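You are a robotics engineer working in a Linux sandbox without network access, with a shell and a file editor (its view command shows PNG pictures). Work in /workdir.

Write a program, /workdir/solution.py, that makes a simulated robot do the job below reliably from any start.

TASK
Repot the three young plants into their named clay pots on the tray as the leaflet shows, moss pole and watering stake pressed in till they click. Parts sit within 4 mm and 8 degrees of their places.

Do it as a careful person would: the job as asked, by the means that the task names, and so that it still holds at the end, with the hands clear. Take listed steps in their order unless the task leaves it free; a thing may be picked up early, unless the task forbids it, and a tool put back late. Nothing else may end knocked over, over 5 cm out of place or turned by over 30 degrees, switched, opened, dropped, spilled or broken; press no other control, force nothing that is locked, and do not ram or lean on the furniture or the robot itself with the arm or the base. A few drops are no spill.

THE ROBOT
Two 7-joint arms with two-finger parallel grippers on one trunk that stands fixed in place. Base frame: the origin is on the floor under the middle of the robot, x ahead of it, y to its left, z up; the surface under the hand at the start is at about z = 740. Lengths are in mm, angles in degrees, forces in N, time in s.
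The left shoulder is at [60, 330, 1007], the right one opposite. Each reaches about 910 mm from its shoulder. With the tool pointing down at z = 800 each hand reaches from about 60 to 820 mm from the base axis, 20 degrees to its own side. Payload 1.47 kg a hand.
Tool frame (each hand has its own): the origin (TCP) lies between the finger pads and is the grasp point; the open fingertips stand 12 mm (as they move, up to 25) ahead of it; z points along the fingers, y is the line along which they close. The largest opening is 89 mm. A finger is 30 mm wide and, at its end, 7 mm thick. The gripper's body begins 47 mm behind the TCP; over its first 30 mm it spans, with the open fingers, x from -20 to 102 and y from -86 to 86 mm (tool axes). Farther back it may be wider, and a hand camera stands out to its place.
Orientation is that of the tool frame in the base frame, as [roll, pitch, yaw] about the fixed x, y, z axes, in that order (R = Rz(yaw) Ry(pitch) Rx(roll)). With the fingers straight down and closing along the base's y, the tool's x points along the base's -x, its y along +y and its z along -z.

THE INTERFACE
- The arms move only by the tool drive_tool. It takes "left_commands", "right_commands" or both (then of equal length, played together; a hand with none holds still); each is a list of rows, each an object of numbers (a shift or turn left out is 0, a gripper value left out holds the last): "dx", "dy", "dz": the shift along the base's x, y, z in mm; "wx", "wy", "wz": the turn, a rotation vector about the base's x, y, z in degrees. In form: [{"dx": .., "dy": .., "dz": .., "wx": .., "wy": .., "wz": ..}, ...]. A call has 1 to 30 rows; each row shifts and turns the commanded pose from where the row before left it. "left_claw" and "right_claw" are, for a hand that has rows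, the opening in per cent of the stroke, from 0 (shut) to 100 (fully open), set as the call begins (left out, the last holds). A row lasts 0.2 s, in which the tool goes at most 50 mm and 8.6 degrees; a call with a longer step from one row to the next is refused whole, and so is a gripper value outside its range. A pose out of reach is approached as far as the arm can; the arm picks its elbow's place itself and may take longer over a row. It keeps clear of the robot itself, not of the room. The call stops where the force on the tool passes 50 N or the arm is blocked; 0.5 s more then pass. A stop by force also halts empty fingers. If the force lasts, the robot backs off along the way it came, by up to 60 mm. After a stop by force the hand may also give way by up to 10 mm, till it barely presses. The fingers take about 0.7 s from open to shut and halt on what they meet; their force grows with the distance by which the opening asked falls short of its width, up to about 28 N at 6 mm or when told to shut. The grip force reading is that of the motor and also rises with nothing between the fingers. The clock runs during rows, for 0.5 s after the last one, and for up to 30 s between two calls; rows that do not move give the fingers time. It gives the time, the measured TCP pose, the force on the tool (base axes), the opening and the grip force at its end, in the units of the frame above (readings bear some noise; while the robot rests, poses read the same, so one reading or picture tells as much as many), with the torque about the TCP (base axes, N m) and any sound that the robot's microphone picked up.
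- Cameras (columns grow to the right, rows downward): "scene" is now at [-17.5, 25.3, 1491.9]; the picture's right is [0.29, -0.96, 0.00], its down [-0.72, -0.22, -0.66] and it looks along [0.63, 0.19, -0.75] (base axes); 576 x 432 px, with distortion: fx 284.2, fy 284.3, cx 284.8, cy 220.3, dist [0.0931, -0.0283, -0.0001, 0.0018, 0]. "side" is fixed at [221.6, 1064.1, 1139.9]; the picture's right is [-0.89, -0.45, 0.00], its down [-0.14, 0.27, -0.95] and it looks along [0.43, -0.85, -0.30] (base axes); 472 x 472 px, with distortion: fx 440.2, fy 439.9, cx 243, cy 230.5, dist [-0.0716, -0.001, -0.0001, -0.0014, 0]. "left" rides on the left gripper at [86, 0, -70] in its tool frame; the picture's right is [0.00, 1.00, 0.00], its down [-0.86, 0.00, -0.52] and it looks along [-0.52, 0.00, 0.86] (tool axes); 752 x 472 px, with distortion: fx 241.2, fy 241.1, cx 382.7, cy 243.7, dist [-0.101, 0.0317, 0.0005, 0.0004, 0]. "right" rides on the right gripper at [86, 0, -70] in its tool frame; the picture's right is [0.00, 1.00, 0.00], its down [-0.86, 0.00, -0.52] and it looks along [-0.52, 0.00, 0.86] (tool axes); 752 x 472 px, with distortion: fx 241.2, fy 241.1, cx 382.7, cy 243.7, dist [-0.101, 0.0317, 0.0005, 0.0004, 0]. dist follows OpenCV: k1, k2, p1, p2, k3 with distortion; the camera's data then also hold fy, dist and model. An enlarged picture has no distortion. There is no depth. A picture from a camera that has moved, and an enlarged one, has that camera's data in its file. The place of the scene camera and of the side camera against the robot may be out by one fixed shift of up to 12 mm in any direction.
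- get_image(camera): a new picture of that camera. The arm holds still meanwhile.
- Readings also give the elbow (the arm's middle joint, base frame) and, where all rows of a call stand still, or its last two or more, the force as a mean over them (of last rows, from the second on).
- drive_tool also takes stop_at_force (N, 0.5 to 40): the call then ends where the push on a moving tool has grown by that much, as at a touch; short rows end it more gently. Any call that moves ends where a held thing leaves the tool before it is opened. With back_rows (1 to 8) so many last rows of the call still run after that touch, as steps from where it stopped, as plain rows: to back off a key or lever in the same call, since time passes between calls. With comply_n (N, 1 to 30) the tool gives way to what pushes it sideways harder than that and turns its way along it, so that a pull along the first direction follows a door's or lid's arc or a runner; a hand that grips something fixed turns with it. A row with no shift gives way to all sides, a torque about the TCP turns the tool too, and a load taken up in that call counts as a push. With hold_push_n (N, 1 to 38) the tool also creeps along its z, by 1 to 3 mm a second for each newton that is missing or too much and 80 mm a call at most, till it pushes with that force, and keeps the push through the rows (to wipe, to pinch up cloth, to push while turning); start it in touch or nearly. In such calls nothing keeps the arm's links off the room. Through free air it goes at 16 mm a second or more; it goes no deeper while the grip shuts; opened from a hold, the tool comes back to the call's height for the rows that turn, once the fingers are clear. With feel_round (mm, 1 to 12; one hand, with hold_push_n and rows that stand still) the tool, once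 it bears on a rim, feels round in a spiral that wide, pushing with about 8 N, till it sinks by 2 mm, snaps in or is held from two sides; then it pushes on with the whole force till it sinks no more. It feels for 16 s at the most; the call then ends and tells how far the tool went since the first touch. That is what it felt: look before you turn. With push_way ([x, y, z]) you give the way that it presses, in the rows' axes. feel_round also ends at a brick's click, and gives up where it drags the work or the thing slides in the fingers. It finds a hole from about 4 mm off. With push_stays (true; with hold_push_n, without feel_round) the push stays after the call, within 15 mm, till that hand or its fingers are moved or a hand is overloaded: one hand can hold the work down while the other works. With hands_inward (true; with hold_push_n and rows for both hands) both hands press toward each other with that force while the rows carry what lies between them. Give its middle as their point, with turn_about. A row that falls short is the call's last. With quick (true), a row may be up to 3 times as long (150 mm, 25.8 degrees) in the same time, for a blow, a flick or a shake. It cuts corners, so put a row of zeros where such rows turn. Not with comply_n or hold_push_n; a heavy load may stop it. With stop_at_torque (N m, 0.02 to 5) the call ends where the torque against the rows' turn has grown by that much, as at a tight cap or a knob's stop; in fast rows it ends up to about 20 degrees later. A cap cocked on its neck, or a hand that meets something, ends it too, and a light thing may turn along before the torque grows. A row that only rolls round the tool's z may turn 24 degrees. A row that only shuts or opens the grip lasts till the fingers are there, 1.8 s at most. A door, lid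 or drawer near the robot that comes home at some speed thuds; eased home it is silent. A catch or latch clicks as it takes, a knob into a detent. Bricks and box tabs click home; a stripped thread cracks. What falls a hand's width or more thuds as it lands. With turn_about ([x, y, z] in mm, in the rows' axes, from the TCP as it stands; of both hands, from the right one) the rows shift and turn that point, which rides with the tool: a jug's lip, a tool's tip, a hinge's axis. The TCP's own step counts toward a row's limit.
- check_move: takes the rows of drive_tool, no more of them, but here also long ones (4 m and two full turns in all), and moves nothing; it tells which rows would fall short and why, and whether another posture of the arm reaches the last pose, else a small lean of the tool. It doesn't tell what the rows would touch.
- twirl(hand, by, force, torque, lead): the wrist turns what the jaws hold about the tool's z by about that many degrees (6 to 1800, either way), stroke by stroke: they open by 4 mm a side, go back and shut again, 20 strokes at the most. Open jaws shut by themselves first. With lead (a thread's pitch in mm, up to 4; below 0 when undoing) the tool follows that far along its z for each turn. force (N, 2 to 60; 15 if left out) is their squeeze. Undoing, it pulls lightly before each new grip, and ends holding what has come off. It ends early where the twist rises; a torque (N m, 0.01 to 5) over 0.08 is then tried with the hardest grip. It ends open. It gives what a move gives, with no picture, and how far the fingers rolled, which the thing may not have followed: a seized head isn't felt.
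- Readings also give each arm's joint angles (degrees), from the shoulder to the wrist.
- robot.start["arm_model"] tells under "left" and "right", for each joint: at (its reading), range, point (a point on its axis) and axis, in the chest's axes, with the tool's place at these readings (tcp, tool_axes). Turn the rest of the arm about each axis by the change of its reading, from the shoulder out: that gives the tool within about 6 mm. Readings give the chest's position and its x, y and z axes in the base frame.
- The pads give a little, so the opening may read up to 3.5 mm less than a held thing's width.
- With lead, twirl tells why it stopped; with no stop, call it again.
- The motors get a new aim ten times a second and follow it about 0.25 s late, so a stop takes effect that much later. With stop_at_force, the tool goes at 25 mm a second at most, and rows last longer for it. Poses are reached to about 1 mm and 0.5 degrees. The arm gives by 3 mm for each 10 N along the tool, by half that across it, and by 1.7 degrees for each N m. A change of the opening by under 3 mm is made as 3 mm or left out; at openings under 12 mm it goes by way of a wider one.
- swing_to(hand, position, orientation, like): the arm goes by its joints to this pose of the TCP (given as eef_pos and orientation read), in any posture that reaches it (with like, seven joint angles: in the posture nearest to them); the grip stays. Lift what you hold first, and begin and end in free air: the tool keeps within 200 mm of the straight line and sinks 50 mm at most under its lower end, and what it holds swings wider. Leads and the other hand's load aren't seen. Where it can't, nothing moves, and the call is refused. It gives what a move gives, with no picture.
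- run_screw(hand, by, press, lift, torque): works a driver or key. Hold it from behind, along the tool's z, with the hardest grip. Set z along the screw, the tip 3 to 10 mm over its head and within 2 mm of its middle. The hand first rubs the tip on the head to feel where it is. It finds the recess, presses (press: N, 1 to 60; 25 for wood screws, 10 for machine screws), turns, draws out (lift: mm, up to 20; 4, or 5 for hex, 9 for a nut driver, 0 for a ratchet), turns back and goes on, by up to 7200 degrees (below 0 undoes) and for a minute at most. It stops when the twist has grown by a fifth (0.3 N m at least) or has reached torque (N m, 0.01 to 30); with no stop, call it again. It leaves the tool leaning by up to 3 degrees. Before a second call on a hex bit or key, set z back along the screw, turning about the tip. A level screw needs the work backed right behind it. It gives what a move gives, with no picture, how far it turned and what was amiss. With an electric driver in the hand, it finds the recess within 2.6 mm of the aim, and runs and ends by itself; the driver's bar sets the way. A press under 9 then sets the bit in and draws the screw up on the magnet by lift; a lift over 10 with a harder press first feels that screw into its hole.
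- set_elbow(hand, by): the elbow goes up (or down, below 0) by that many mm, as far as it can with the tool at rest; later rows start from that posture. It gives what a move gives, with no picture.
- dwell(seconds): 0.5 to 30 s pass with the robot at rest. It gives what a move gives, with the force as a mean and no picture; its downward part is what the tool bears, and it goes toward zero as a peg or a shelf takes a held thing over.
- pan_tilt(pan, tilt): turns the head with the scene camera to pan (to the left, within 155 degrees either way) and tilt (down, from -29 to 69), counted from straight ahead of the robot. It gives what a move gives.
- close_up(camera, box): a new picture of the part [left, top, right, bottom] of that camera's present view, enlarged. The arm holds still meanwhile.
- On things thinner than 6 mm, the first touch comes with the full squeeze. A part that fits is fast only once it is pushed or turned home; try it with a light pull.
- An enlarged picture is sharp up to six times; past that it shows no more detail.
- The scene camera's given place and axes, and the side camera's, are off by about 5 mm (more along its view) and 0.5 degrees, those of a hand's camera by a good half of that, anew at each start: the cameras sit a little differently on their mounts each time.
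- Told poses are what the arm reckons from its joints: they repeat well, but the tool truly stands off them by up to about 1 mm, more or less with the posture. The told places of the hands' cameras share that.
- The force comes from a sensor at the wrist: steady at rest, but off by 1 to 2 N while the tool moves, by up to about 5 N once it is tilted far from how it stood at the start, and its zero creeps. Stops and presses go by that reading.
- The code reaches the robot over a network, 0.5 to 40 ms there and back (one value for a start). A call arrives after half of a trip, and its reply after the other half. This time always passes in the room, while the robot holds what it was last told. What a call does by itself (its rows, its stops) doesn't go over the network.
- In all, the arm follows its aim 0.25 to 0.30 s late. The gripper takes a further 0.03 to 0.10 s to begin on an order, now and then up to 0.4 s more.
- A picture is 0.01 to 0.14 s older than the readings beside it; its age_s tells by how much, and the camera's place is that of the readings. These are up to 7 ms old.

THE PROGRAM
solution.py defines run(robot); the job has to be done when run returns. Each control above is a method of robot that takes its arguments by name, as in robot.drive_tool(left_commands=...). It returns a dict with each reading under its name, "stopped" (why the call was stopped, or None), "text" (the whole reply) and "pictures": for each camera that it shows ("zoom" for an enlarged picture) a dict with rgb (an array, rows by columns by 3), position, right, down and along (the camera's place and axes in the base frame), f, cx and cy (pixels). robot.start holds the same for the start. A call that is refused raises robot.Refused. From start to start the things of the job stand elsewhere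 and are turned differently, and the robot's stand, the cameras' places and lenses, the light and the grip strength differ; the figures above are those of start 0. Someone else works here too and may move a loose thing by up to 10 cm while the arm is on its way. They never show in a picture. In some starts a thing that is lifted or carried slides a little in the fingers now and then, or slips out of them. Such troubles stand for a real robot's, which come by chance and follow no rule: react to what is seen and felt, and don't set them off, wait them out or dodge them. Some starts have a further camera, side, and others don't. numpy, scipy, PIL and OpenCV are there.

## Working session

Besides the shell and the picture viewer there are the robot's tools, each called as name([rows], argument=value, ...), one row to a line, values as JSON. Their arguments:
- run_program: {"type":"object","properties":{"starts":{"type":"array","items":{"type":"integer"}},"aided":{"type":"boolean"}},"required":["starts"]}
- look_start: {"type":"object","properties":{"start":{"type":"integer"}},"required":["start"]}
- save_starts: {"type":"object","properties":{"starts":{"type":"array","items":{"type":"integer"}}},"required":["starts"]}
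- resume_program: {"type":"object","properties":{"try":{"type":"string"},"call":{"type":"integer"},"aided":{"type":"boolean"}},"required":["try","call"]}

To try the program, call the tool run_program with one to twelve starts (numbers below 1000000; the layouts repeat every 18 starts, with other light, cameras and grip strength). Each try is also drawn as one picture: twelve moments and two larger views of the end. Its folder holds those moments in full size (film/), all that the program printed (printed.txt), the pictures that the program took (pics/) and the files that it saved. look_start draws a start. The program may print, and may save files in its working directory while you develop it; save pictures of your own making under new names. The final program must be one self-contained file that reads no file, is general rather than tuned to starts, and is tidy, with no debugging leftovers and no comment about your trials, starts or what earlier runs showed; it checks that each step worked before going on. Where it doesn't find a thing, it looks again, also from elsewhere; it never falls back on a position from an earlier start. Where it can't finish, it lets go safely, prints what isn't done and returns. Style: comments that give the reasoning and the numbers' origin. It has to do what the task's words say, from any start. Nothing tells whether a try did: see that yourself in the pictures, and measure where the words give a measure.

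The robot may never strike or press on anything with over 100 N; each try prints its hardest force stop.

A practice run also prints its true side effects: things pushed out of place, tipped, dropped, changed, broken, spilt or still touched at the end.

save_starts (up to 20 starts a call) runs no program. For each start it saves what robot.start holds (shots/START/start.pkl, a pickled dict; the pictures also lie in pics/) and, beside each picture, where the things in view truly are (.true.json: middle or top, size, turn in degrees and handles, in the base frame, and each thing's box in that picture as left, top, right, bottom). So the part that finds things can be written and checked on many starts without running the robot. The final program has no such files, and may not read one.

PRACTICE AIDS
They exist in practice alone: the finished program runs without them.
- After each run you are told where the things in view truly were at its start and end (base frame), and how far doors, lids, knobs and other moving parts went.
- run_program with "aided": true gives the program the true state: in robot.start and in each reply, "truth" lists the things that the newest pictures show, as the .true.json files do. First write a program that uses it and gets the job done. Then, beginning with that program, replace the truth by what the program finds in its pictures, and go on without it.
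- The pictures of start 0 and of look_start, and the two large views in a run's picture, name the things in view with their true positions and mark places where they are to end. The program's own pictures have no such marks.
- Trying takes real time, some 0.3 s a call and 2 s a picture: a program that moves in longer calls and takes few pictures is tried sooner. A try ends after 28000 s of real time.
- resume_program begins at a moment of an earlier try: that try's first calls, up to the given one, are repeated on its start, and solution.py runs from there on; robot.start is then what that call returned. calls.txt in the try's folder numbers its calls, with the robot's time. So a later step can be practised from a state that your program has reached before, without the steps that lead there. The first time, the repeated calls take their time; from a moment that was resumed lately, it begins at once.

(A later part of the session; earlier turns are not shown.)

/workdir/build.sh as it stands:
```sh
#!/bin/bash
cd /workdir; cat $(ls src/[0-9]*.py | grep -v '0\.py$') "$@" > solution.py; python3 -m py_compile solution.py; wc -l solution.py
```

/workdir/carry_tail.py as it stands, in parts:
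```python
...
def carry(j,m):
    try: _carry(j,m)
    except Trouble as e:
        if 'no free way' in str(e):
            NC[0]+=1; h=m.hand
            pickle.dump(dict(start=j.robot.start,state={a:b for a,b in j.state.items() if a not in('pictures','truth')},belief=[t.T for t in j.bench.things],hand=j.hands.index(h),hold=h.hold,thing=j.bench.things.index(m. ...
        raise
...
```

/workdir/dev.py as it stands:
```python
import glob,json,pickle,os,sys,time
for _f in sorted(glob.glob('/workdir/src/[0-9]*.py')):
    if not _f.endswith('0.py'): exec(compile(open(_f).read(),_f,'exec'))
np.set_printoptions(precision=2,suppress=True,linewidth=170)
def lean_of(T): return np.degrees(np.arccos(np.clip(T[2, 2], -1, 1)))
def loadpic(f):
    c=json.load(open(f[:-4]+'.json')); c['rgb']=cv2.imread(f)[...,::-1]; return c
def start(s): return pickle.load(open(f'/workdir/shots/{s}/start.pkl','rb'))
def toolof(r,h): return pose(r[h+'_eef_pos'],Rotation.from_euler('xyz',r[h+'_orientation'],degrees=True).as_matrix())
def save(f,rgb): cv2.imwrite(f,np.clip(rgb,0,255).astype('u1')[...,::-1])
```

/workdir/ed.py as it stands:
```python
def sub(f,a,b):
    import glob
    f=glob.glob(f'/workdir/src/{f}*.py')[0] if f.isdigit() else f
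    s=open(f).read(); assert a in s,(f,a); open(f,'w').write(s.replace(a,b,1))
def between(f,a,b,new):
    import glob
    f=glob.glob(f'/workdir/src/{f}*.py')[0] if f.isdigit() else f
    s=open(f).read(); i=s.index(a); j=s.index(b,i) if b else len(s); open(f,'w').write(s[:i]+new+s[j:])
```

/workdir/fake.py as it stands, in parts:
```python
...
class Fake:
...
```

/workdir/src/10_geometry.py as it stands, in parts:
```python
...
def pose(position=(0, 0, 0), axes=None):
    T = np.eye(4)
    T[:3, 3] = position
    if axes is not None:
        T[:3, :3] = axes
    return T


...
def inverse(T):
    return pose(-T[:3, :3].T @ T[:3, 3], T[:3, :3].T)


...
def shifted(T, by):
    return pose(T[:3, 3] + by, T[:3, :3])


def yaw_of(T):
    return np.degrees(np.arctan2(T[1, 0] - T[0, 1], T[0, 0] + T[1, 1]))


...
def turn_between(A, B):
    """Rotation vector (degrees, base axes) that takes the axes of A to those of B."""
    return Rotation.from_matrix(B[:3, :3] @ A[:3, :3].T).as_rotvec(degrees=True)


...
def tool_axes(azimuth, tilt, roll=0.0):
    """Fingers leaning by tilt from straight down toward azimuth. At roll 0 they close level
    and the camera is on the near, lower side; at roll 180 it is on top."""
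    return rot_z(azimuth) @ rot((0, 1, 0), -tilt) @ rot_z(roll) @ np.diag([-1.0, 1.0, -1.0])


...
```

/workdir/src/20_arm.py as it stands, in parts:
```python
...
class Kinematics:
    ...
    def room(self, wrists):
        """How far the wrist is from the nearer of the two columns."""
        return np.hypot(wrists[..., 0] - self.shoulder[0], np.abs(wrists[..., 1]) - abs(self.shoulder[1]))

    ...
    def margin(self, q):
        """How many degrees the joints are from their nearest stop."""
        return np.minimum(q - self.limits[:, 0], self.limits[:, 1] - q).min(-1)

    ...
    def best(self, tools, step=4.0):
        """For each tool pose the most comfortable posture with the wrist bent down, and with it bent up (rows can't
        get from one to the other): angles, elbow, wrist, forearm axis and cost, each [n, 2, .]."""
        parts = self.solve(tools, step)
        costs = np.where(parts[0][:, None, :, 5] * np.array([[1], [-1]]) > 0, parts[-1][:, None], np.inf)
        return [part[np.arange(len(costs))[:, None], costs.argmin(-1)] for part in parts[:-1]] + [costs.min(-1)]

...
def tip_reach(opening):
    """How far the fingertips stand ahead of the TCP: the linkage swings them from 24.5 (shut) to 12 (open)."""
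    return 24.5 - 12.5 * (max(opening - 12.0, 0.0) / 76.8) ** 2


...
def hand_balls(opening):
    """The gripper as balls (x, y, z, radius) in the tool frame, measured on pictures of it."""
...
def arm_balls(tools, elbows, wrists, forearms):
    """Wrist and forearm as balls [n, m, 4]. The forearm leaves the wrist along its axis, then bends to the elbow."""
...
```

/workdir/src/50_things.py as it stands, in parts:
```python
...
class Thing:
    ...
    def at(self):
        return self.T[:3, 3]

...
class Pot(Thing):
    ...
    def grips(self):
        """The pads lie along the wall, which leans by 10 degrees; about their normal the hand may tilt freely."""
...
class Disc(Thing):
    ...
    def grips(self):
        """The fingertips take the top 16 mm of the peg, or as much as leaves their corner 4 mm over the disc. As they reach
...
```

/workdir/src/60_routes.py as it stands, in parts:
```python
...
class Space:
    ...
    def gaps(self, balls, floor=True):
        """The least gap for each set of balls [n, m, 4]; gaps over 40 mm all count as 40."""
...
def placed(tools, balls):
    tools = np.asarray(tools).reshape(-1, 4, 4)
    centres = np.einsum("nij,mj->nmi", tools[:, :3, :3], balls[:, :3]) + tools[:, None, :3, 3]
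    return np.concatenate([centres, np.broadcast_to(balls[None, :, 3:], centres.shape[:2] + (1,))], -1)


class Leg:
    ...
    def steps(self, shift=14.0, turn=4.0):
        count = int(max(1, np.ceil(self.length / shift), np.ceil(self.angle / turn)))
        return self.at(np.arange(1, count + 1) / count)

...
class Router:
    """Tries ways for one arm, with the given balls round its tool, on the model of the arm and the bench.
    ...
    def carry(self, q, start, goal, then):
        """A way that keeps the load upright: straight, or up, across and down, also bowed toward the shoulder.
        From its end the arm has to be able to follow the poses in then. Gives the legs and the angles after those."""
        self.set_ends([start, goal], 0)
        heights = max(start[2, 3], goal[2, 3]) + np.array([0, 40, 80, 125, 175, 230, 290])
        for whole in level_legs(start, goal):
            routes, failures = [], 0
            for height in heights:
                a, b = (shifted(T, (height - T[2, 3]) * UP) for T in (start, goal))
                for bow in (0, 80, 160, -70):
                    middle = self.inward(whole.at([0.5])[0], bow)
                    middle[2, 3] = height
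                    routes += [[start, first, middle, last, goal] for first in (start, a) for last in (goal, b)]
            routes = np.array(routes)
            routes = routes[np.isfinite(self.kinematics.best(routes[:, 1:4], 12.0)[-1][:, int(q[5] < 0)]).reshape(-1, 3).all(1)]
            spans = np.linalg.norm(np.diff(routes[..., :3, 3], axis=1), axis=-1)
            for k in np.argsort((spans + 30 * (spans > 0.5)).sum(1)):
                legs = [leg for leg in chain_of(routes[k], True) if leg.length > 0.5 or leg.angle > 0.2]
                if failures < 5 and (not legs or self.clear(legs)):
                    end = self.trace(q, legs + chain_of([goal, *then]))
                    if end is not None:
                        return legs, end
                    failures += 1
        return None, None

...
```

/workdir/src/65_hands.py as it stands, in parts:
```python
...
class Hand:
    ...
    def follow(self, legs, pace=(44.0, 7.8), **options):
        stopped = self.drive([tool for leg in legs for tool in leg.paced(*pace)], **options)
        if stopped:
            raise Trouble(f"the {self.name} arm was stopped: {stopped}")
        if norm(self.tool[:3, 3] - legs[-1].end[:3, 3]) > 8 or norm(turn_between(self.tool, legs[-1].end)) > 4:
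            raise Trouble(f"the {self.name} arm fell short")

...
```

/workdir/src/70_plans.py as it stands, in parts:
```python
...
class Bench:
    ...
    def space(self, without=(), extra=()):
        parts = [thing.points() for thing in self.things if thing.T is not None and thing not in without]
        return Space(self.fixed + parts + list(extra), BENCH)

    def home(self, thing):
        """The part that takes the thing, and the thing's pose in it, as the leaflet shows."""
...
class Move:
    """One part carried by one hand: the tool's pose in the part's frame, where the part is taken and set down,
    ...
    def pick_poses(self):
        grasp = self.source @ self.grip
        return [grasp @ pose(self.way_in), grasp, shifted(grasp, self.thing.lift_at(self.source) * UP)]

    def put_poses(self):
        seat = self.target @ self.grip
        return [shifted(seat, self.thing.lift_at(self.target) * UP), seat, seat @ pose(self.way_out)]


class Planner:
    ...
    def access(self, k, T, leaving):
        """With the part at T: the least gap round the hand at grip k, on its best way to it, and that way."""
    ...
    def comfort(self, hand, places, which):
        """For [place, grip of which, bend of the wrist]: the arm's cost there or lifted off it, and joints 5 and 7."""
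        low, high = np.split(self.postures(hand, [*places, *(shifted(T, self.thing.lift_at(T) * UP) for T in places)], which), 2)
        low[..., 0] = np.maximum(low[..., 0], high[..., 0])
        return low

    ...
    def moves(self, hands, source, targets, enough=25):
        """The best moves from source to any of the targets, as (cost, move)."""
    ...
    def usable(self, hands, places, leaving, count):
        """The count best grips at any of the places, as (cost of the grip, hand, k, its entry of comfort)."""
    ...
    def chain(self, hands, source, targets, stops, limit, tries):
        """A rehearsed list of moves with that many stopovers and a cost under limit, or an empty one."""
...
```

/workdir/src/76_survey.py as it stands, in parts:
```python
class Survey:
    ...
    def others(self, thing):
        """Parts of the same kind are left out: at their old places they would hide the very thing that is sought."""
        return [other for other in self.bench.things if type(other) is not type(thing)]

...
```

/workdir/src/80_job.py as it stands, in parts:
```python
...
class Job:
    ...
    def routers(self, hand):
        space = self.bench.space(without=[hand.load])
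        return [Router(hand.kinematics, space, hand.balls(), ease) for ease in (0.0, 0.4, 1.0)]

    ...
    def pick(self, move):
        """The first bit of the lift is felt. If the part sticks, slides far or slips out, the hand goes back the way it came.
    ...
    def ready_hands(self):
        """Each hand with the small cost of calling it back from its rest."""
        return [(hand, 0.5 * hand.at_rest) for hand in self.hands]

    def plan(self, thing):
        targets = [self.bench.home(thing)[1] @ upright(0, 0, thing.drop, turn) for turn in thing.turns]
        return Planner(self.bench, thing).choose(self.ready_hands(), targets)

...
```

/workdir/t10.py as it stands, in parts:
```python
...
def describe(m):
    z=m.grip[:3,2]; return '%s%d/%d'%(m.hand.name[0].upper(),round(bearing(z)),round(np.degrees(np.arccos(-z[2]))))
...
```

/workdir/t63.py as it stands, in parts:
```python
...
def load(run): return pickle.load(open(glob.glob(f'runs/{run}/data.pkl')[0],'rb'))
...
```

```bash
cd /workdir && cat src/65_hands.py; cat fault_tail.py fault2_tail.py; cat marg.py
```

```text
# ---------------------------------------------------------------- moving a hand

class Trouble(Exception):
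    """A step did not go as it should."""


class Hand:
    STROKE = 88.8

    def __init__(self, rig, name, side):
        self.rig, self.name, self.side = rig, name, side
        self.kinematics = Kinematics(rig.state["arm_model"][name], np.array(rig.state["chest position"]))
        self.gape = self.STROKE
        # The part in the fingers, its pose in the tool's frame, and the pose to back out to from round a part.
        self.load, self.hold, self.exit = None, None, None
        self.clicked, self.slipped = False, False
        # Beside the bench, where the arm hides nothing from the head and is out of the other's way.
        self.rest = pose((220, 800 * side, 1130), tool_axes(65 * side, 20, 90 * side))

    def reading(self, key):
        return np.array(self.rig.state[f"{self.name}_{key}"], float)

    @property
    def tool(self):
        return pose(self.reading("eef_pos"), Rotation.from_euler("xyz", self.reading("orientation"), degrees=True).as_matrix())

    @property
    def angles(self):
        return self.reading("joint angles")

    @property
    def opening(self):
        return float(self.reading("opening"))

    @property
    def at_rest(self):
        return norm(self.tool[:3, 3] - self.rest[:3, 3]) < 20

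    def balls(self):
        if self.load is None:
            return hand_balls(self.gape)
        return np.vstack([hand_balls(round(self.opening)), placed(self.hold, self.load.balls)[0]])

    def call(self, rows, **options):
        self.rig.state = self.rig.robot.drive_tool(**{self.name + "_commands": rows}, **options)
        self.clicked |= any(line.startswith("heard") and "snap" in line for line in self.rig.state["text"].splitlines())
        if self.load is not None:
            self.load.T = self.tool @ self.hold
            # Even a stalk reads over 2 mm.
            if self.opening < 1:
                name, self.load, self.slipped = self.load.name, None, True
                raise Trouble(f"the {name} slipped out of the fingers")
            if self.opening < 12 and isinstance(self.load, Plant) and not self.slipped:
                self.report_slide()
        return self.rig.state["stopped"]

    def report_slide(self):
        """A plant that has slid off its stub hangs by the stalks, about 35 mm lower."""
        self.hold, self.slipped = self.hold @ pose(-35 * UP), True
        self.load.T = self.tool @ self.hold
        raise Trouble(f"the {self.load.name} slid down in the fingers")

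    def drive(self, tools, **options):
        """Through the poses, one a row, and one row at rest. Gives why it was stopped, or None."""
        tools = [self.tool, *tools]
        rows = [dict(zip(("dx", "dy", "dz", "wx", "wy", "wz"), np.r_[b[:3, 3] - a[:3, 3], turn_between(a, b)].tolist()))
                for a, b in zip(tools, tools[1:])] + [{}]
        for part in np.array_split(np.array(rows), (len(rows) + 29) // 30):
            stopped = self.call(list(part), **options)
            if stopped:
                return stopped
        return None

    def follow(self, legs, pace=(44.0, 7.8), **options):
        stopped = self.drive([tool for leg in legs for tool in leg.paced(*pace)], **options)
        if stopped:
            raise Trouble(f"the {self.name} arm was stopped: {stopped}")
        if norm(self.tool[:3, 3] - legs[-1].end[:3, 3]) > 8 or norm(turn_between(self.tool, legs[-1].end)) > 4:
            raise Trouble(f"the {self.name} arm fell short")

    def glide(self, goal, pace=(22.0, 5.0), **options):
        self.follow([Leg(self.tool, goal)], pace, **options)

    def settle(self, goal, within=0.5):
        """A move ends up to 1.5 mm off; a second, short one takes that out."""
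        for _ in range(2):
            if norm(self.tool[:3, 3] - goal[:3, 3]) > within or norm(turn_between(self.tool, goal)) > within / 2:
                self.glide(goal)

    def feel(self, goal, force, step=5.0):
        """Straight toward goal till the push grows by force. True if something was touched."""
        if self.drive(Leg(self.tool, goal).steps(step, 2.0), stop_at_force=force):
            return True
        # Against less force the springy arm just stays behind its aim, which then has to be taken back.
        lag = (goal - self.tool)[:3, 3]
        if norm(lag) > 3.5:
            self.drive(Leg(self.tool, shifted(self.tool, -lag)).steps())
        return norm(lag) > 3.5

    def claw(self, gape):
        return {self.name + "_claw": float(np.clip(100 * gape / self.STROKE, 0, 100))}

    def set_claw(self, gape):
        self.gape = gape
        self.call([{}], **self.claw(gape))

    def swing(self, angles):
        goal = self.kinematics.chain(angles)[0]
        orientation = Rotation.from_matrix(goal[:3, :3]).as_euler("xyz", degrees=True)
        self.rig.state = self.rig.robot.swing_to(hand=self.name, position=goal[:3, 3].tolist(),
                                                 orientation=orientation.tolist(), like=np.array(angles).tolist())
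        if self.rig.state["stopped"]:
            raise Trouble(f"the {self.name} arm was stopped: {self.rig.state['stopped']}")

RNG=np.random.default_rng(0); FAULTED=set()
_bring=Job.bring
def bring(j,p):
    global RNG
    if isinstance(p,Plant) and p not in FAULTED:
        if not FAULTED: RNG=np.random.default_rng(int(abs(p.at[0]*100)))
        FAULTED.add(p); pl=Planner(j.bench,p); mode=MODES[RNG.integers(len(MODES))]
        spots=[T for T in pl.spots if pl.others.gaps(np.array([[(*T[:2,3],BENCH+60,60)]]),floor=False)[0]>39 and T[0,3]<600]
        spots=[spots[i] for i in RNG.permutation(len(spots))[:40]]
        for m in pl.chain(j.ready_hands(),p.T,spots,0,np.inf,20):
            m.final=False; say('######## FAULT',mode,p.name); j.pick(m); j.carry(m); h=m.hand
            if mode=='topple':
                r=j.routers(h)[0]; foot=p.at.copy()
                for a in RNG.permutation(24)*15:
                    G=pose(foot,rot(np.cross(UP,heading(a)),55))@pose(-foot)
                    legs=[Leg(h.tool,G@h.tool,True)]; r.set_ends([h.tool],0)
                    lie=upright(*foot[:2],BENCH,a)@Plant.FALLEN
                    if r.clear(legs) and r.trace(h.angles,legs) is not None and pl.others.gaps(placed(lie,np.array([(0,0,z,45.) for z in(40,120,200)])),floor=False)[0]>5:
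                        say('  toward',round(wrap(a-yaw_of(p.T)))); h.follow(legs,(20,5)); h.load=None; h.set_claw(85); j.state=j.robot.dwell(seconds=2); p.T=lie
                        h.feel(h.tool@pose((0,0,-60)),8.); raise Trouble('fault '+p.name)
            h.load=None; h.set_claw(h.opening+9); h.call([{}]); h.set_claw(0); h.load=p; say('  op after',h.opening); h.call([{}])
            j.put(m)
    _bring(j,p)
Job.bring=bring
wrapm(Eyes,'seek',tag('seek'),lambda r,c,e,h,m:say('    seek p%d'%(len(LOG)-1),true_pose(m.thing)))
wrapm(Job,'set_down',lambda j,m:say('    set_down',head()))
MODES=['topple','topple','drop']

FAULTED=set(); RNG=[]
def rng(j):
    if not RNG: RNG.append(np.random.default_rng(int(abs(j.bench.tray.at[0]*1000))))
    return RNG[0]
_grasp=Job.grasp
def grasp(j,m):
    _grasp(j,m); t,h=m.thing,m.hand
    if isinstance(t,Cane) and t not in FAULTED and not j.bench.is_home(t):
        FAULTED.add(t); say('######## FAULT high grip',t.name)
        h.set_claw(m.gape); h.settle(shifted(h.tool,15*UP),1.); h.set_claw(0); t.T=shifted(t.T,15*UP)
Job.grasp=grasp
_lower=Job.lower
def lower(j,m):
    t,h=m.thing,m.hand
    if isinstance(t,Pot) and m.final and t not in FAULTED:
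        FAULTED.add(t); w=heading(rng(j).uniform(0,360)); say('######## FAULT perch',t.name,bearing(w).round())
        seat=j.aim(m); foot=m.target[:3,3]; seat=nudged(seat,np.r_[6*w,7*np.cross(w,UP)],foot)
        h.settle(shifted(seat,20*UP),.7); h.feel(shifted(seat,-9*UP),3.,3.); return True
    return _lower(j,m)
Job.lower=lower
_bring=Job.bring
def twist(j,pot,by):
    T0=pot.T; turn=upright(*pot.at,by)@pose(-pot.at)
    for m in Planner(j.bench,pot).chain(j.ready_hands(),pot.T,[turn@pot.T],0,np.inf,20):
        j.grasp(m); m.hand.feel(turn@m.hand.tool,8.,1.); m.hand.exit=m.hand.tool@pose(m.way_out); j.back_out(m.hand,m.release)
def bring(j,p):
    b=j.bench
    if p in b.plants and ('tw',p) not in FAULTED and rng(j).random()<.5:
        FAULTED.add(('tw',p)); inside=rng(j).random()<.5; say('######## FAULT twist',p.name,'inside' if inside else '')
        twist(j,b.home(p)[0],rng(j).choice([-1,1])*rng(j).uniform(10,20))
        if inside: _bring(j,p)
        else: j.move=j.plan(p)[0]
        raise Trouble('fault '+p.name)
    FAULTED.add(('tw',p)); _bring(j,p)
Job.bring=bring
import pickle,glob,sys,numpy as np
def w(a,p): return (a+p/2)%p-p/2
def judge(T):
    """T: list of (name,centre,yaw)"""
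    g=lambda n:[t for t in T if n in t[0]]
    tr=g('tray')[-1]; ty=-90+w(tr[2]+90,180); c=np.array(tr[1][:2]); d=lambda a:np.array([np.cos(np.radians(a)),np.sin(np.radians(a))])
    out=[]; worst=[0,0]
    def add(n,e,a,z):
        out.append('%s %.1f/%d%s'%(n,np.linalg.norm(e),a,' Z%+d'%z if abs(z)>1 else '')); worst[0]=max(worst[0],np.linalg.norm(e)); worst[1]=max(worst[1],abs(a))
    for k,(pn,ln,z,ya,cn,cz) in enumerate((('terracotta','monstera',869,0,'moss pole',908),('cream','money',865,0,None,0),('slate','elephant',881,110,'stake',859))):
        ring=c+(k-1)*135*d(ty); p=g(pn+' w')[-1]; pc=np.array(p[1][:2]); add(pn[:2],pc-ring,w(p[2]-ty,180),p[1][2]-794)
        ds=[t for t in g('disc') if np.linalg.norm(t[1][:2]-pc)<30]
        if ds: add('d',ds[-1][1][:2]-pc,0,ds[-1][1][2]-764)
        else: out.append('d ?')
        l=g(ln)[-1]; o=l[1][:2]+(8.8,10.06,8.84)[k]*d(l[2]+90)+(.5,-.1,.1)[k]*d(l[2]); add(ln[:3],o-pc,w(l[2]-ty-ya,360),l[1][2]-z); out[-1]+='(%.1f/%d)'%(np.linalg.norm(o-ring),w(l[2]-ya-p[2],180))
        if cn: q=g(cn)[-1]; add('c',q[1][:2]-(o+22*d(l[2]+90)),0,q[1][2]-cz)
    return '%.1f %d | '%tuple(worst)+' '.join(out)
if __name__=='__main__':
  for f in sorted(sum((glob.glob(f'runs/{a}*/data.pkl') for a in sys.argv[1:]),[])):
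    D=pickle.load(open(f,'rb')); T=[(t['name'],t['centre'],t['yaw']) for d in D['data'] for t in d['truth'] if 'yaw' in t]
    try: print(f[5:-9],judge(T))
    except Exception as e: print(f,e)
```

```bash
cd /workdir && cat > t85.py <<'E'
from t10 import *
D=pickle.load(open('runs/050_start114/data.pkl','rb'))
f=Fake(6); j=Job(f); b=j.bench
for nm,c in (('c19',19),('c140',139),('c179',185)):
    d=[d for d in D['data'] if d['call']>c][0] if c!=139 else [d for d in D['data'] if d['call']<=140][-1]
    for t,T in zip(b.things,d['belief']): t.T=T
    disc=b.discs[2]
    print(nm,disc.at.round(1),'tray',b.tray.at.round(1),round(yaw_of(b.tray.T),1),'pot',b.pots[2].at.round(1),'leaflet',b.leaflet.at.round(1), 'pack',b.pack.at.round(1))
    if nm=='c19':
        for pot in b.pots: pot.T=b.home(pot)[1]
    t0=time.time(); ms=j.plan(disc); print([describe(m) for m in ms],[m.final for m in ms],round(time.time()-t0,1))
    P=Planner(b,disc)
    us=P.usable(j.ready_hands(),[disc.T],False,14); print([(round(c,1),h.name,k,round(P.access(k,disc.T,False)[0],1)) for c,h,k,e in us])
E
python3 t85.py 2>&1 | cut -c1-600
```

```text
c19 [866.7 -34.5 740. ] tray [710.2 131.7 740. ] -89.9 pot [524.4 262.1 740. ] leaflet [833.3 312.9 740. ] pack [ 568. -177.  740.]
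[] [] 0.3
[]
c140 [866.7 -34.5 740. ] tray [709.2 133.  740. ] -90.0 pot [709.6  -1.7 744. ] leaflet [833.3 312.9 740. ] pack [ 568. -177.  740.]
[] [] 0.2
[]
c179 [867.  -33.4 740. ] tray [709.2 133.  740. ] -90.0 pot [709.6  -1.7 744. ] leaflet [833.3 312.9 740. ] pack [ 568. -177.  740.]
[] [] 0.2
[]
```

```bash
cd /workdir && cat > t86.py <<'E'
from t10 import *
for n in (1,2):
    D=pickle.load(open('runs/050_start117/carry%d.pkl'%n,'rb'))
    f=Fake(9); j=Job(f); b=j.bench
    for t,T in zip(b.things,D['belief']): t.T=T
    j.state=D['state']; h=j.hands[D['hand']]; th=b.things[D['thing']]; h.load=th; h.hold=D['hold']
    m=Move(h,th,D['k'],D['source'],D['target'],D['way_in'],D['way_out'])
    print(n,th.name,describe(m),'k',m.k,'src',m.source[:3,3].round(1),round(yaw_of(m.source)),'planned',D['planned'][:3,3].round(1),round(yaw_of(D['planned'])),'target',m.target[:3,3].round(1),round(yaw_of(m.target)))
    print(' q real',h.angles,'\n q plan',np.round(D['descent'],1),'\n top',np.round(D['top'],1))
    print(' tool-lifted',(h.tool-m.pick_poses()[2])[:3,3].round(1),' hold',(h.hold-inverse(m.grip))[:3,3].round(1),turn_between(h.hold,inverse(m.grip)).round(1))
    above,seat,_=m.put_poses()
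    for r in j.routers(h):
        print('  ease',r.ease,'real',r.carry(h.angles,h.tool,above,[seat])[0] is not None,'plan q',r.carry(D['descent'],h.tool,above,[seat])[0] is not None,[round(e[1],1) for e in r.ends])
E
python3 t86.py 2>&1 | cut -c1-300
```

```text
1 monstera R45/75 k 5 src [ 730.  -204.5  748. ] -6 planned [ 725.8 -198.7  748. ] -3 target [490. 100. 740.] -40
 q real [  -3.4   21.8    4.1  112.3  118.5   43.  -132.9] 
 q plan [  -4.4   22.     5.   112.2  116.    44.4 -132. ] 
 top [  -8.1   -1.     3.   116.9   94.8   44.9 -104.7]
 tool-lifted [-0.5 -0.   0.6]  hold [ 0.4 -0.   0.5] [-0.1 -0.1  0. ]
  ease 0.0 real False plan q False [4.0, 4.0]
  ease 0.4 real False plan q False [2.4, 2.4]
  ease 1.0 real False plan q False [0.0, 0.0]
2 monstera R45/75 k 5 src [ 730.6 -205.3  748. ] -5 planned [ 725.8 -198.7  748. ] -3 target [490. 100. 740.] -40
 q real [  -3.5   22.2    3.9  111.9  117.9   43.7 -132.4] 
 q plan [  -4.4   22.     5.   112.2  116.    44.4 -132. ] 
 top [  -8.1   -1.     3.   116.9   94.8   44.9 -104.7]
 tool-lifted [-0.2  0.5 -0.4]  hold [-0.5 -0.4  0.2] [ 0.2  0.2 -0.3]
  ease 0.0 real False plan q False [4.0, 4.0]
  ease 0.4 real False plan q False [2.4, 2.4]
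  ease 1.0 real False plan q False [0.0, 0.0]
```

```bash
cd /workdir && cat > t85.py <<'E'
from t10 import *
D=pickle.load(open('runs/050_start114/data.pkl','rb'))
f=Fake(6); j=Job(f); b=j.bench
d=[d for d in D['data'] if d['call']>19][0]
for t,T in zip(b.things,d['belief']): t.T=T
disc=b.discs[2]
print([ (t.name[:8],t.at.round().astype(int).tolist()) for t in b.things])
for dx,dy in ((0,0),(-3,0),(-6,3),(0,3),(0,-3),(3,0)):
    T0=disc.T; disc.T=shifted(T0,(dx,dy,0))
    P=Planner(b,disc)
    us=P.usable(j.ready_hands(),[disc.T],False,14); print((dx,dy),[(round(c,1),h.name,k,round(P.access(k,disc.T,False)[0],1)) for c,h,k,e in us])
    spots=[T for T in P.spots if T[0,3]<600]
    ms=P.moves(j.ready_hands(),disc.T,spots,20); print('  ',len(ms),[(round(c),describe(x)) for c,x in ms[:8]])
    print('  chain',[describe(x) for x in P.chain(j.ready_hands(),disc.T,spots,0,np.inf,20)])
    disc.T=T0
P=Planner(b,disc)
for h in j.hands:
    c=P.comfort(h,[disc.T],np.arange(len(P.grips)))[0][...,0].min(1)
    ok=np.flatnonzero(np.isfinite(c))
    print(h.name,[(describe(Move(h,disc,k,disc.T,disc.T,None,None)),round(c[k],1),round(P.access(k,disc.T,False)[0],1),round(P.others.gaps(placed(disc.T@P.grips[k],hand_balls(32)))[0],1)) for k in ok])
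print([t for t in D['data'][-1]['truth'] if 'disc' in t['name']])
E
python3 t85.py 2>&1 | cut -c1-1600
```

```text
[('tray', [710, 132, 740]), ('nursery ', [568, -177, 740]), ('cane blo', [560, -39, 740]), ('terracot', [710, 436, 740]), ('cream po', [440, 460, 740]), ('slate po', [524, 262, 740]), ('drain di', [559, 95, 740]), ('drain di', [380, 12, 740]), ('drain di', [867, -34, 740]), ('monstera', [682, -164, 748]), ('money tr', [568, -177, 748]), ('elephant', [454, -190, 748]), ('moss pol', [586, -37, 746]), ('watering', [530, -34, 746]), ('leaflet', [833, 313, 740])]
(0, 0) []
   0 []
  chain []
(-3, 0) [(np.float64(4.7), 'left', np.int64(165), np.float64(5.9))]
   8 [(13, 'L-30/55'), (13, 'L-30/55'), (13, 'L-30/55'), (13, 'L-30/55'), (13, 'L-30/55'), (13, 'L-30/55'), (13, 'L-30/55'), (13, 'L-30/55')]
  chain ['L-30/55']
(-6, 3) [(np.float64(4.7), 'left', np.int64(165), np.float64(5.9)), (np.float64(6.3), 'left', np.int64(167), np.float64(5.6))]
   15 [(11, 'L-30/55'), (11, 'L-30/55'), (12, 'L-30/55'), (12, 'L-30/55'), (12, 'L-30/55'), (12, 'L-30/55'), (12, 'L-30/55'), (12, 'L-30/55')]
  chain ['L-30/55']
(0, 3) [(np.float64(4.7), 'left', np.int64(165), np.float64(5.9))]
   8 [(13, 'L-30/55'), (13, 'L-30/55'), (13, 'L-30/55'), (13, 'L-30/55'), (13, 'L-30/55'), (13, 'L-30/55'), (13, 'L-30/55'), (14, 'L-30/55')]
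  chain ['L-30/55']
(0, -3) []
   0 []
  chain []
(3, 0) []
   0 []
  chain []
left []
right []
[{'name': 'drain disc', 'centre': [708.0, 132.0, 764.0], 'size': [56.0, 56.0, 31.0], 'yaw': -121.0, 'tilt': 0, 'foot_top_z': [749.0, 780.0]}, {'name': 'drain disc', 'centre': [709.0, 268.0, 764.0], 'size': [56.0, 56.0, 31.0], 'yaw': 178.0, 'tilt': 0, 'foot_top_z': [749.0, 780.0]}, {'name': 'drain disc', 'centre': [860.0, -31.0, 755.0], 'size': [56.0, 56.0, 31.0], 'yaw': 93.0, 'tilt': 0, 'foot_top_z': [740.0, 771.0]}]
```

```bash
cd /workdir && cat src/20_arm.py | sed -n 1,189p
```

```text
# ---------------------------------------------------------------- arm kinematics

class Kinematics:
    """Closed-form inverse kinematics from robot.start["arm_model"]. With all readings at zero the
    arm stands straight up, its joints alternately along z and y, so five lengths describe it."""

    def __init__(self, model, chest):
        turn, shift = np.eye(3), np.zeros(3)
        points, axes = [], []
        for point, axis, reading in zip(np.array(model["point"]), unit(np.array(model["axis"])), model["at"]):
            points.append(turn @ point + shift)
            axes.append(turn @ axis)
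            back = rot(axis, -reading)
            shift, turn = shift + turn @ (point - back @ point), turn @ back
        tcp = turn @ model["tcp"] + shift
        self.sign = np.round(np.sum(axes, axis=1))
        self.shoulder = points[0] + chest
        self.upper, self.fore, self.hand = ((b - a) * (1, 0, 1) for a, b in
                                            ((points[0], points[3]), (points[3], points[5]), (points[5], tcp)))
        self.flange = np.round(turn @ np.array(model["tool_axes"]).T)
        self.limits = np.array(model["range"], float)
        self.stretch = norm(self.upper) + norm(self.fore)

    def room(self, wrists):
        """How far the wrist is from the nearer of the two columns."""
        return np.hypot(wrists[..., 0] - self.shoulder[0], np.abs(wrists[..., 1]) - abs(self.shoulder[1]))

    def allows(self, wrists, room=240.0):
        """Within about 200 mm of a column the robot dodges by swinging its elbow, which may bring it down on the bench."""
        return (np.linalg.norm(wrists - self.shoulder, axis=-1) < self.stretch - 2.5) & (self.room(wrists) > room)

    def margin(self, q):
        """How many degrees the joints are from their nearest stop."""
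        return np.minimum(q - self.limits[:, 0], self.limits[:, 1] - q).min(-1)

    def solve(self, tools, step=4.0):
        """All postures for n tool poses, with the last joint sampled every step degrees.
        Gives joint angles, elbows, wrists and forearm axes [n, m, .] and a cost [n, m], inf if unusable."""
        tools = np.asarray(tools).reshape(-1, 4, 4)
        last = np.radians(np.arange(-168.0, 168.1, step))
        c, s = np.cos(last)[None, :, None], np.sin(last)[None, :, None]
        plain = tools[:, :3, :3] @ self.flange.T
        x7, y7, z6 = (plain[:, None, :, k] for k in range(3))
        x6, y6 = c * x7 - s * y7, s * x7 + c * y7
        wrist = tools[:, None, :3, 3] - self.hand[0] * x6 - self.hand[2] * z6
        span = np.linalg.norm(wrist - self.shoulder, axis=-1)
        line = (wrist - self.shoulder) / span[..., None]
        a, b = norm(self.upper), norm(self.fore)
        bend = np.arccos(np.clip((span ** 2 - a * a - b * b) / (2 * a * b), -1, 1))
        upper_angle, fore_angle = (np.arctan2(v[0], v[2]) for v in (self.upper, self.fore))
        q4 = bend + upper_angle - fore_angle
        # Angles in the plane of the arm, from the upper arm's axis: the line to the wrist, then the forearm's axis.
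        line_angle = upper_angle + np.arctan2(b * np.sin(bend), a + b * np.cos(bend))
        cone = q4 - line_angle
        # The forearm's axis lies on a cone round that line and has to be square to joint 6: two swivels do that.
        along = np.sum(y6 * line, axis=-1)
        e1 = unit(y6 - along[..., None] * line)
        e2 = np.cross(line, e1)
        swivel = -along / np.maximum(np.tan(cone) * np.sqrt(np.maximum(1 - along ** 2, 0)), 1e-9)
        usable = (np.abs(swivel) <= 1) & self.allows(wrist) & (cone < np.pi / 2)
        swivel = np.clip(swivel, -1, 1)[..., None]
        results = []
        for branch in (1, -1):
            inward = swivel * e1 + branch * np.sqrt(1 - swivel ** 2) * e2
            y3 = np.cross(line, inward)
            cl, sl = np.cos(line_angle)[..., None], np.sin(line_angle)[..., None]
            z3, x3 = cl * line - sl * inward, sl * line + cl * inward
            z5 = np.cos(cone)[..., None] * line + np.sin(cone)[..., None] * inward
            x5, x4 = np.cross(y6, z5), np.cross(y3, z5)
            q5 = np.arctan2(np.sum(x5 * y3, -1), np.sum(x5 * x4, -1))
            q6 = np.arctan2(np.sum(z6 * x5, -1), np.sum(z6 * z5, -1))
            for lean in (1, -1):
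                q1 = np.arctan2(lean * z3[..., 1], lean * z3[..., 0])
                q2 = lean * np.arccos(np.clip(z3[..., 2], -1, 1))
                q3 = np.arctan2(lean * y3[..., 2], -lean * x3[..., 2])
                q = np.degrees(np.stack([q1, q2, q3, q4, q5, q6, last + 0 * q1], -1)) * self.sign
                elbow = self.shoulder + self.upper[0] * x3 + self.upper[2] * z3
                margin = self.margin(q)
                # Elbow up (its plane near upright), joints off their stops, and some reach in hand.
                level = unit(np.cross(UP, line))
                swung = np.degrees(np.arccos(np.clip(np.sum(y3 * level, -1), -1, 1)))
                spare = self.stretch - span
                cost = ((swung / 40) ** 2 + (np.maximum(35 - margin, 0) / 15) ** 2
                        + (np.maximum(45 - spare, 0) / 22) ** 2 + (np.maximum(340 - self.room(wrist), 0) / 50) ** 2
                        + (q[..., 0] / 200) ** 2)
                good = usable & (margin > 8) & (spare > 4) & (swung < 85)
                results.append((q, elbow, wrist, z5, np.where(good, cost, np.inf)))
        return [np.concatenate(part, axis=1) for part in zip(*results)]

    def best(self, tools, step=4.0):
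        """For each tool pose the most comfortable posture with the wrist bent down, and with it bent up (rows can't
        get from one to the other): angles, elbow, wrist, forearm axis and cost, each [n, 2, .]."""
        parts = self.solve(tools, step)
        costs = np.where(parts[0][:, None, :, 5] * np.array([[1], [-1]]) > 0, parts[-1][:, None], np.inf)
        return [part[np.arange(len(costs))[:, None], costs.argmin(-1)] for part in parts[:-1]] + [costs.min(-1)]

    def postures(self, tool):
        """Those of the two postures for a pose that exist, the better first."""
        q, *_, cost = (part[0] for part in self.best(tool))
        return [q[k] for k in np.argsort(cost) if np.isfinite(cost[k])]

    def chain(self, q):
        """Tool pose, and a point on each joint's axis and its direction, for the joint angles q."""
        turn, axes = np.eye(3), []
        for k, angle in enumerate(np.radians(q) * self.sign):
            c, s = np.cos(angle), np.sin(angle)
            axes.append(turn[:, 1 if k % 2 else 2])
            turn = turn @ (np.array([[c, 0, s], [0, 1, 0], [-s, 0, c]]) if k % 2 else
                           np.array([[c, -s, 0], [s, c, 0], [0, 0, 1]]))
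            if k == 2:
                elbow = self.shoulder + turn @ self.upper
            elif k == 3:
                wrist = elbow + turn @ self.fore
            elif k == 5:
                tcp = wrist + turn @ self.hand
        points = np.array([self.shoulder] * 3 + [elbow, wrist, wrist, tcp])
        return pose(tcp, turn @ self.flange), points, np.array(axes)

    def follow(self, q, tools):
        """Leads the arm from the angles q through closely spaced poses by least joint motion, keeping off the
        stops, as the robot does. Gives angles, elbows, wrists and forearm axes, or None if it can't follow."""
        q, trail = np.array(q, float), []
        for target in tools:
            before = q
            for _ in range(8):
                T, points, axes = self.chain(q)
                skew = target[:3, :3] @ T[:3, :3].T
                error = np.r_[(target[:3, 3] - T[:3, 3]) / 300, (skew - skew.T)[(2, 0, 1), (1, 2, 0)] / 2]
                if norm(error) < 0.002:
                    break
                lever = (T[:3, 3] - points) / 300
                swept = axes[:, (1, 2, 0)] * lever[:, (2, 0, 1)] - axes[:, (2, 0, 1)] * lever[:, (1, 2, 0)]
                slope = np.c_[swept, axes].T * self.sign
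                solver = slope.T @ np.linalg.inv(slope @ slope.T + 1e-4 * np.eye(6))
                away = 0.15 * (np.maximum(self.limits[:, 0] + 20 - q, 0) - np.maximum(q + 20 - self.limits[:, 1], 0))
                q = q + np.degrees(solver @ error) + away - solver @ (slope @ away)
            else:
                return None
            if np.abs(q - before).max() > 30 or self.margin(q) < -1:
                return None
            trail.append((q, points[3], points[4], axes[4]))
        return [np.array(part) for part in zip(*trail)]


# ---------------------------------------------------------------- the hand's shape

def tip_reach(opening):
    """How far the fingertips stand ahead of the TCP: the linkage swings them from 24.5 (shut) to 12 (open)."""
    return 24.5 - 12.5 * (max(opening - 12.0, 0.0) / 76.8) ** 2


@lru_cache(maxsize=None)
def hand_balls(opening):
    """The gripper as balls (x, y, z, radius) in the tool frame, measured on pictures of it."""
    half, tip = opening / 2, tip_reach(opening)

    def block(xs, ys, zs, radius):
        return [(x, y, z, radius) for x in xs for y in ys for z in zs]

    def rod(start, end, radius, count):
        return [(*point, radius) for point in np.linspace(start, end, count)]

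    share = np.clip((opening - 10) / 79, 0, 1)
    knuckle, corner = (half + 12, tip - 47), (51.5 + 28.5 * share ** 0.8, -45.5 - 25.5 * share)
    bend = (half + 27, tip - 63)
    side = (block(np.linspace(-11.5, 11.5, 5), [half + 3.5], tip - np.linspace(3.5, 38, 7), 3.5)
            + block((-4, 4), [half + 10], tip - np.linspace(14, 38, 5), 4)
            + [ball for x in (-7, 7) for ball in rod((x, *knuckle), (x, 10 + 0.55 * half, -50), 8, 4)]
            + rod((0, *knuckle), (0, *bend), 7.5, 3) + rod((0, *bend), (0, *corner), 7, 4)
            + rod((0, *corner), (0, 48, corner[1] - 14), 7, 4)
            + block((-14, 15), (0, 14, 28, 41), [-57], 10) + block([0], (0, 14, 27), [-73], 26)
            + block((-16, 17), [39], (-75, -95, -115), 13) + block([0], (0, 21), [-103], 32)
            + block([0], (0, 14), [-135], 38) + block((-47, -38), [8], (-95, -113), 13)
            + block((83, 99), [7], (-78, -90), 12) + rod((40, 0, -124), (80, 0, -96), 8, 5)
            + rod((0, 0, -165), (0, 0, -250), 42, 4) + [(0, 46, -171, 12)])
    side = np.array(side)
    return np.vstack([side, side[side[:, 1] > 0] * (1, -1, 1, 1)])


def arm_balls(tools, elbows, wrists, forearms):
    """Wrist and forearm as balls [n, m, 4]. The forearm leaves the wrist along its axis, then bends to the elbow."""
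    neck = tools[:, :3, 3] - 235 * tools[:, :3, 2]
    bend = wrists - 150 * forearms
    parts = [(a + share * (b - a), radius) for a, b, radius, shares in
             ((neck, wrists, 52, (0.5, 1)), (wrists, bend, 55, (0.33, 0.67, 1)), (bend, elbows, 62, (0.25, 0.5, 0.75, 1)))
             for share in shares]
    return np.stack([np.c_[centre, np.full(len(centre), radius)] for centre, radius in parts], 1)
```

```bash
cd /workdir && cat > t87.py <<'E'
from t10 import *
D=pickle.load(open('runs/050_start114/data.pkl','rb'))
f=Fake(6); j=Job(f); b=j.bench
d=[d for d in D['data'] if d['call']>19][0]
for t,T in zip(b.things,d['belief']): t.T=T
disc=b.discs[2]; print(yaw_of(disc.T))
P=Planner(b,disc)
for h,azs in ((j.hands[0],range(-60,15,10)),(j.hands[1],range(-10,65,10))):
  for tilt in (40,48,55,60,65,70,75):
    row=[]
    for az in azs:
        axes, beyond = tool_axes(az, tilt, 180), tilt / 5.5
        height = max(15, 12 - beyond * axes[2, 2] + 15 * abs(axes[2, 0]))
        tool=pose(disc.at+(0, 0, height), axes) @ pose((0, 0, beyond - tip_reach(12)))
        q,e,w,fa,c=[p[0] for p in h.kinematics.best(tool)]
        k=int(np.argmin(c))
        if np.isfinite(c[k]):
            row.append('%4.1f/%3d/%3d'%(c[k],P.others.gaps(arm_balls(tool[None],e[k][None],w[k][None],fa[k][None]))[0],P.others.gaps(placed(tool,hand_balls(32)))[0]))
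        else: row.append('     -      ')
    print(h.name[0],tilt,' '.join(row))
E
python3 t87.py 2>&1 | cut -c1-200; cat runs/049_start114/printed.txt | head; grep -n "disc for the slate" runs/047_start96/log.txt | cut -c1-200
```

```text
3.516247918533932
l 40      -            -            -            -            -            -            -            -      
l 48      -            -            -            -            -            -            -            -      
l 55      -            -            -            -            -            -            -            -      
l 60      -            -            -            -            -            -            -            -      
l 65      -            -            -            -            -            -            -            -      
l 70      -            -            -            -            -            -            -            -      
l 75      -            -            -            -            -            -            -            -      
r 40      -            -        2.6/-17/ 14  2.3/-30/ 14  2.6/-43/ 14      -            -            -      
r 48  3.7/-23/ 14  2.1/ -2/ 14  1.2/-13/ 14  0.9/-32/ 14  1.2/-48/  3  2.0/-49/-24  3.6/-55/-11      -      
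r 55  2.9/-17/ 13  1.8/  3/ 10  0.9/ -9/ 13  0.5/-35/ 13  0.9/-57/  1  1.7/-47/-28  2.9/-52/-27      -      
r 60  2.8/-20/ 13  2.2/ -1/ -1  1.1/ -8/ 13  0.6/-34/ 11  1.1/-52/-13  2.1/-53/-34  2.7/-51/-34      -      
r 65  2.7/-20/  8  2.0/-45/-11  1.6/-16/  4  0.8/-37/  1  1.5/-51/-21  2.0/-34/-39  2.7/-45/-26      -      
r 70  2.6/-18/ -2  1.8/-37/-19  2.3/-53/ -2  1.4/-50/-11  2.3/ -7/-23  1.8/-41/-40  2.6/-47/-11      -      
r 75  2.6/-27/-12  1.7/-35/-25  2.4/-42/ -4  2.9/-52/-24  2.5/-32/-39  1.7/-42/-40  2.5/-54/-25      -      
Looking again, as no free way to carry the drain disc for the slate pot.
All three plants are repotted.
4:--- drain disc for the slate pot left az -30 tilt 54 t STOPOVER [560. 590.] c19 t40
65:--- drain disc for the slate pot left az 0 tilt 15 t final c154 t277
```

View /workdir/runs/050_start114/pics/000_scene.png

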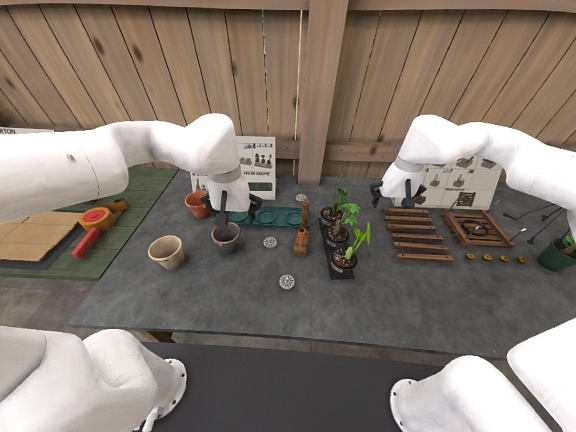

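```bash
cd /workdir && cat > t86.py <<'E'
from t10 import *
D=pickle.load(open('runs/050_start117/carry1.pkl','rb'))
f=Fake(9); j=Job(f); b=j.bench
for t,T in zip(b.things,D['belief']): t.T=T
print([ (t.name[:8],t.at.round().astype(int).tolist()) for t in b.things])
j.state=D['state']; h=j.hands[D['hand']]; th=b.things[D['thing']]; h.load=th; h.hold=D['hold']
m=Move(h,th,D['k'],D['source'],D['target'],D['way_in'],D['way_out'])
above,seat,_=m.put_poses()
_tr=Router.trace; _cl=Router.clear
def tr(s,q,legs):
    out=[]
    for leg in legs:
        trail=s.kinematics.follow(q,leg.steps())
        if trail is None: out.append('nofollow'); break
        out.append('m%d r%d g%d'%(s.kinematics.margin(trail[0]).min(),s.kinematics.room(trail[2]).min(),s.space.gaps(arm_balls(leg.steps(),*trail[1:])).min())); q=trail[0][-1]
    print('     ',[l.end[:3,3].round().astype(int).tolist() for l in legs[:-1]],out)
    return _tr(s,q0[0],legs)
q0=[h.angles]
Router.trace=tr
for r in j.routers(h):
    print('ease',r.ease); print(r.carry(h.angles,h.tool,above,[seat])[0] is not None)
print('planned'); m.source=D['planned']; pick=m.pick_poses(); q0[0]=D['descent']
load = placed(inverse(m.grip), th.balls)[0]
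r=Router(h.kinematics,b.space([th]),np.vstack([hand_balls(m.width), load]),0.)
print(r.carry(D['descent'],pick[2],above,m.put_poses()[1:])[0] is not None, m.width, h.opening)
E
python3 t86.py 2>&1 | cut -c1-300
```

```text
[('tray', [724, 157, 740]), ('nursery ', [611, -192, 740]), ('cane blo', [549, -61, 740]), ('terracot', [729, 291, 744]), ('cream po', [724, 155, 744]), ('slate po', [716, 21, 744]), ('drain di', [731, 291, 749]), ('drain di', [723, 157, 749]), ('drain di', [715, 22, 749]), ('monstera', [730, -204, 
ease 0.0
      [[659, -38, 1188], [472, 88, 884]] ['nofollow']
      [[525, -104, 1188], [472, 88, 884]] ['m21 r303 g40', 'm1 r249 g-56', 'm8 r250 g-50']
      [[597, -69, 1133], [472, 88, 1133], [472, 88, 884]] ['nofollow']
      [[525, -104, 1133], [472, 88, 1133], [472, 88, 884]] ['m5 r301 g40', 'nofollow']
      [[597, -69, 1248], [472, 88, 884]] ['m41 r380 g40', 'nofollow']
False
ease 0.4
      [[597, -69, 1188], [472, 88, 884]] ['nofollow']
      [[659, -38, 1188], [472, 88, 884]] ['nofollow']
      [[525, -104, 1188], [472, 88, 884]] ['m21 r303 g40', 'm1 r249 g-56', 'm8 r250 g-50']
      [[597, -69, 1133], [472, 88, 1133], [472, 88, 884]] ['nofollow']
      [[525, -104, 1133], [472, 88, 1133], [472, 88, 884]] ['m5 r301 g40', 'nofollow']
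False
ease 1.0
      [[597, -69, 1188], [472, 88, 884]] ['nofollow']
      [[659, -38, 1188], [472, 88, 884]] ['nofollow']
      [[525, -104, 1188], [472, 88, 884]] ['m21 r303 g40', 'm1 r249 g-56', 'm8 r250 g-50']
      [[525, -104, 1083], [472, 88, 1083], [472, 88, 884]] ['nofollow']
      [[721, -225, 1133], [659, -38, 1133], [472, 88, 884]] ['m44 r436 g40', 'nofollow']
False
planned
      [[658, -35, 1187], [472, 88, 884], [472, 88, 844]] ['nofollow']
      [[523, -101, 1187], [472, 88, 884], [472, 88, 844]] ['m27 r302 g40', 'm1 r249 g-56', 'm7 r250 g-50', 'm8 r219 g-55']
      [[595, -66, 1132], [472, 88, 1132], [472, 88, 884], [472, 88, 844]] ['nofollow']
      [[523, -101, 1132], [472, 88, 1132], [472, 88, 884], [472, 88, 844]] ['m9 r300 g40', 'nofollow']
      [[595, -66, 1247], [472, 88, 884], [472, 88, 844]] ['m43 r376 g40', 'm18 r277 g40', 'm17 r278 g40', 'm12 r258 g40']
True 31.0 88.8
```

```bash
cd /workdir && cat > t86.py <<'E'
from t10 import *
import re
for n in (1,2):
    D=pickle.load(open('runs/050_start117/carry%d.pkl'%n,'rb'))
    f=Fake(9); j=Job(f); b=j.bench
    for t,T in zip(b.things,D['belief']): t.T=T
    j.state=D['state']; h=j.hands[D['hand']]; th=b.things[D['thing']]; h.load=th; h.hold=D['hold']; h.gape=31
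    m=Move(h,th,D['k'],D['source'],D['target'],D['way_in'],D['way_out'])
    above,seat,_=m.put_poses()
    cnt=[0]
    if n==1:
        _tr=Router.trace
        def tr(s,q,legs): cnt[0]+=1; return _tr(s,q,legs)
        Router.trace=tr
    for r in j.routers(h):
        t0=time.time(); legs,end=r.carry(h.angles,h.tool,above,[seat]); print('ease',r.ease,legs and [l.end[:3,3].round().astype(int).tolist() for l in legs],cnt,round(time.time()-t0,1), end is not None and end.round())
E
python3 - <<'E'
from ed import *
sub('60',"if failures < 5 and (not legs","if failures < 5 + 35 * self.ease and (not legs")
E
./build.sh; python3 t86.py 2>&1 | cut -c1-300
```

```text
2277 solution.py
ease 0.0 None [5] 0.9 False
ease 0.4 [[659, -38, 1248], [472, 88, 884]] [12] 1.1 [ 70.  53.  -0. 109.  71. -68. -10.]
ease 1.0 [[659, -38, 1248], [472, 88, 884]] [21] 1.5 [ 70.  53.  -0. 109.  71. -68. -10.]
ease 0.0 None [5] 0.9 False
ease 0.4 [[660, -38, 1247], [472, 88, 884]] [12] 1.1 [ 67.  54.   3. 109.  69. -70. -11.]
ease 1.0 [[660, -38, 1247], [472, 88, 884]] [20] 1.5 [ 67.  54.   3. 109.  69. -70. -11.]
```

```bash
cd /workdir && ls runs/049_start117; cat runs/049_start117/printed.txt | cut -c1-200; wc -l runs/049_start117/calls.txt; grep -n "dwell" runs/049_start117/calls.txt | cut -c1-200; N=$(grep -n "dwell" runs/049_start117/calls.txt | head -1 | cut -d: -f1); sed -n "$((N-12)),$((N+10))p" runs/049_start117/calls.txt | cut -c1-330
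```

```text
calls.txt
film
film.png
pics
printed.txt
solution.py
Looking again, as the money tree did not come along as it was taken.
Looking again, as no free way to carry the monstera.
Looking again, as no free way to carry the monstera.
Looking again, as the monstera slid down in the fingers.
Looking again, as not to be found: monstera.
Looking again, as not to be found: monstera.
Looking again, as not to be found: monstera.
Not in place: monstera, moss pole, watering stake.
436 runs/049_start117/calls.txt
348:348 686.8 s dwell
336 669.3 s drive_tool
337 669.3 s get_image
338 670.3 s drive_tool
339 671.2 s drive_tool
340 673.6 s drive_tool
341 673.6 s get_image
342 675.3 s drive_tool
343 678.6 s drive_tool
344 681.9 s drive_tool
345 681.9 s get_image
346 683.9 s drive_tool
347 685.2 s drive_tool
348 686.8 s dwell
349 686.8 s get_image
350 689.8 s drive_tool
351 692.3 s swing_to
352 694.7 s swing_to
353 696.9 s swing_to
354 697.6 s drive_tool
355 697.6 s get_image
356 699.6 s swing_to
357 700.3 s drive_tool
358 700.3 s get_image
```

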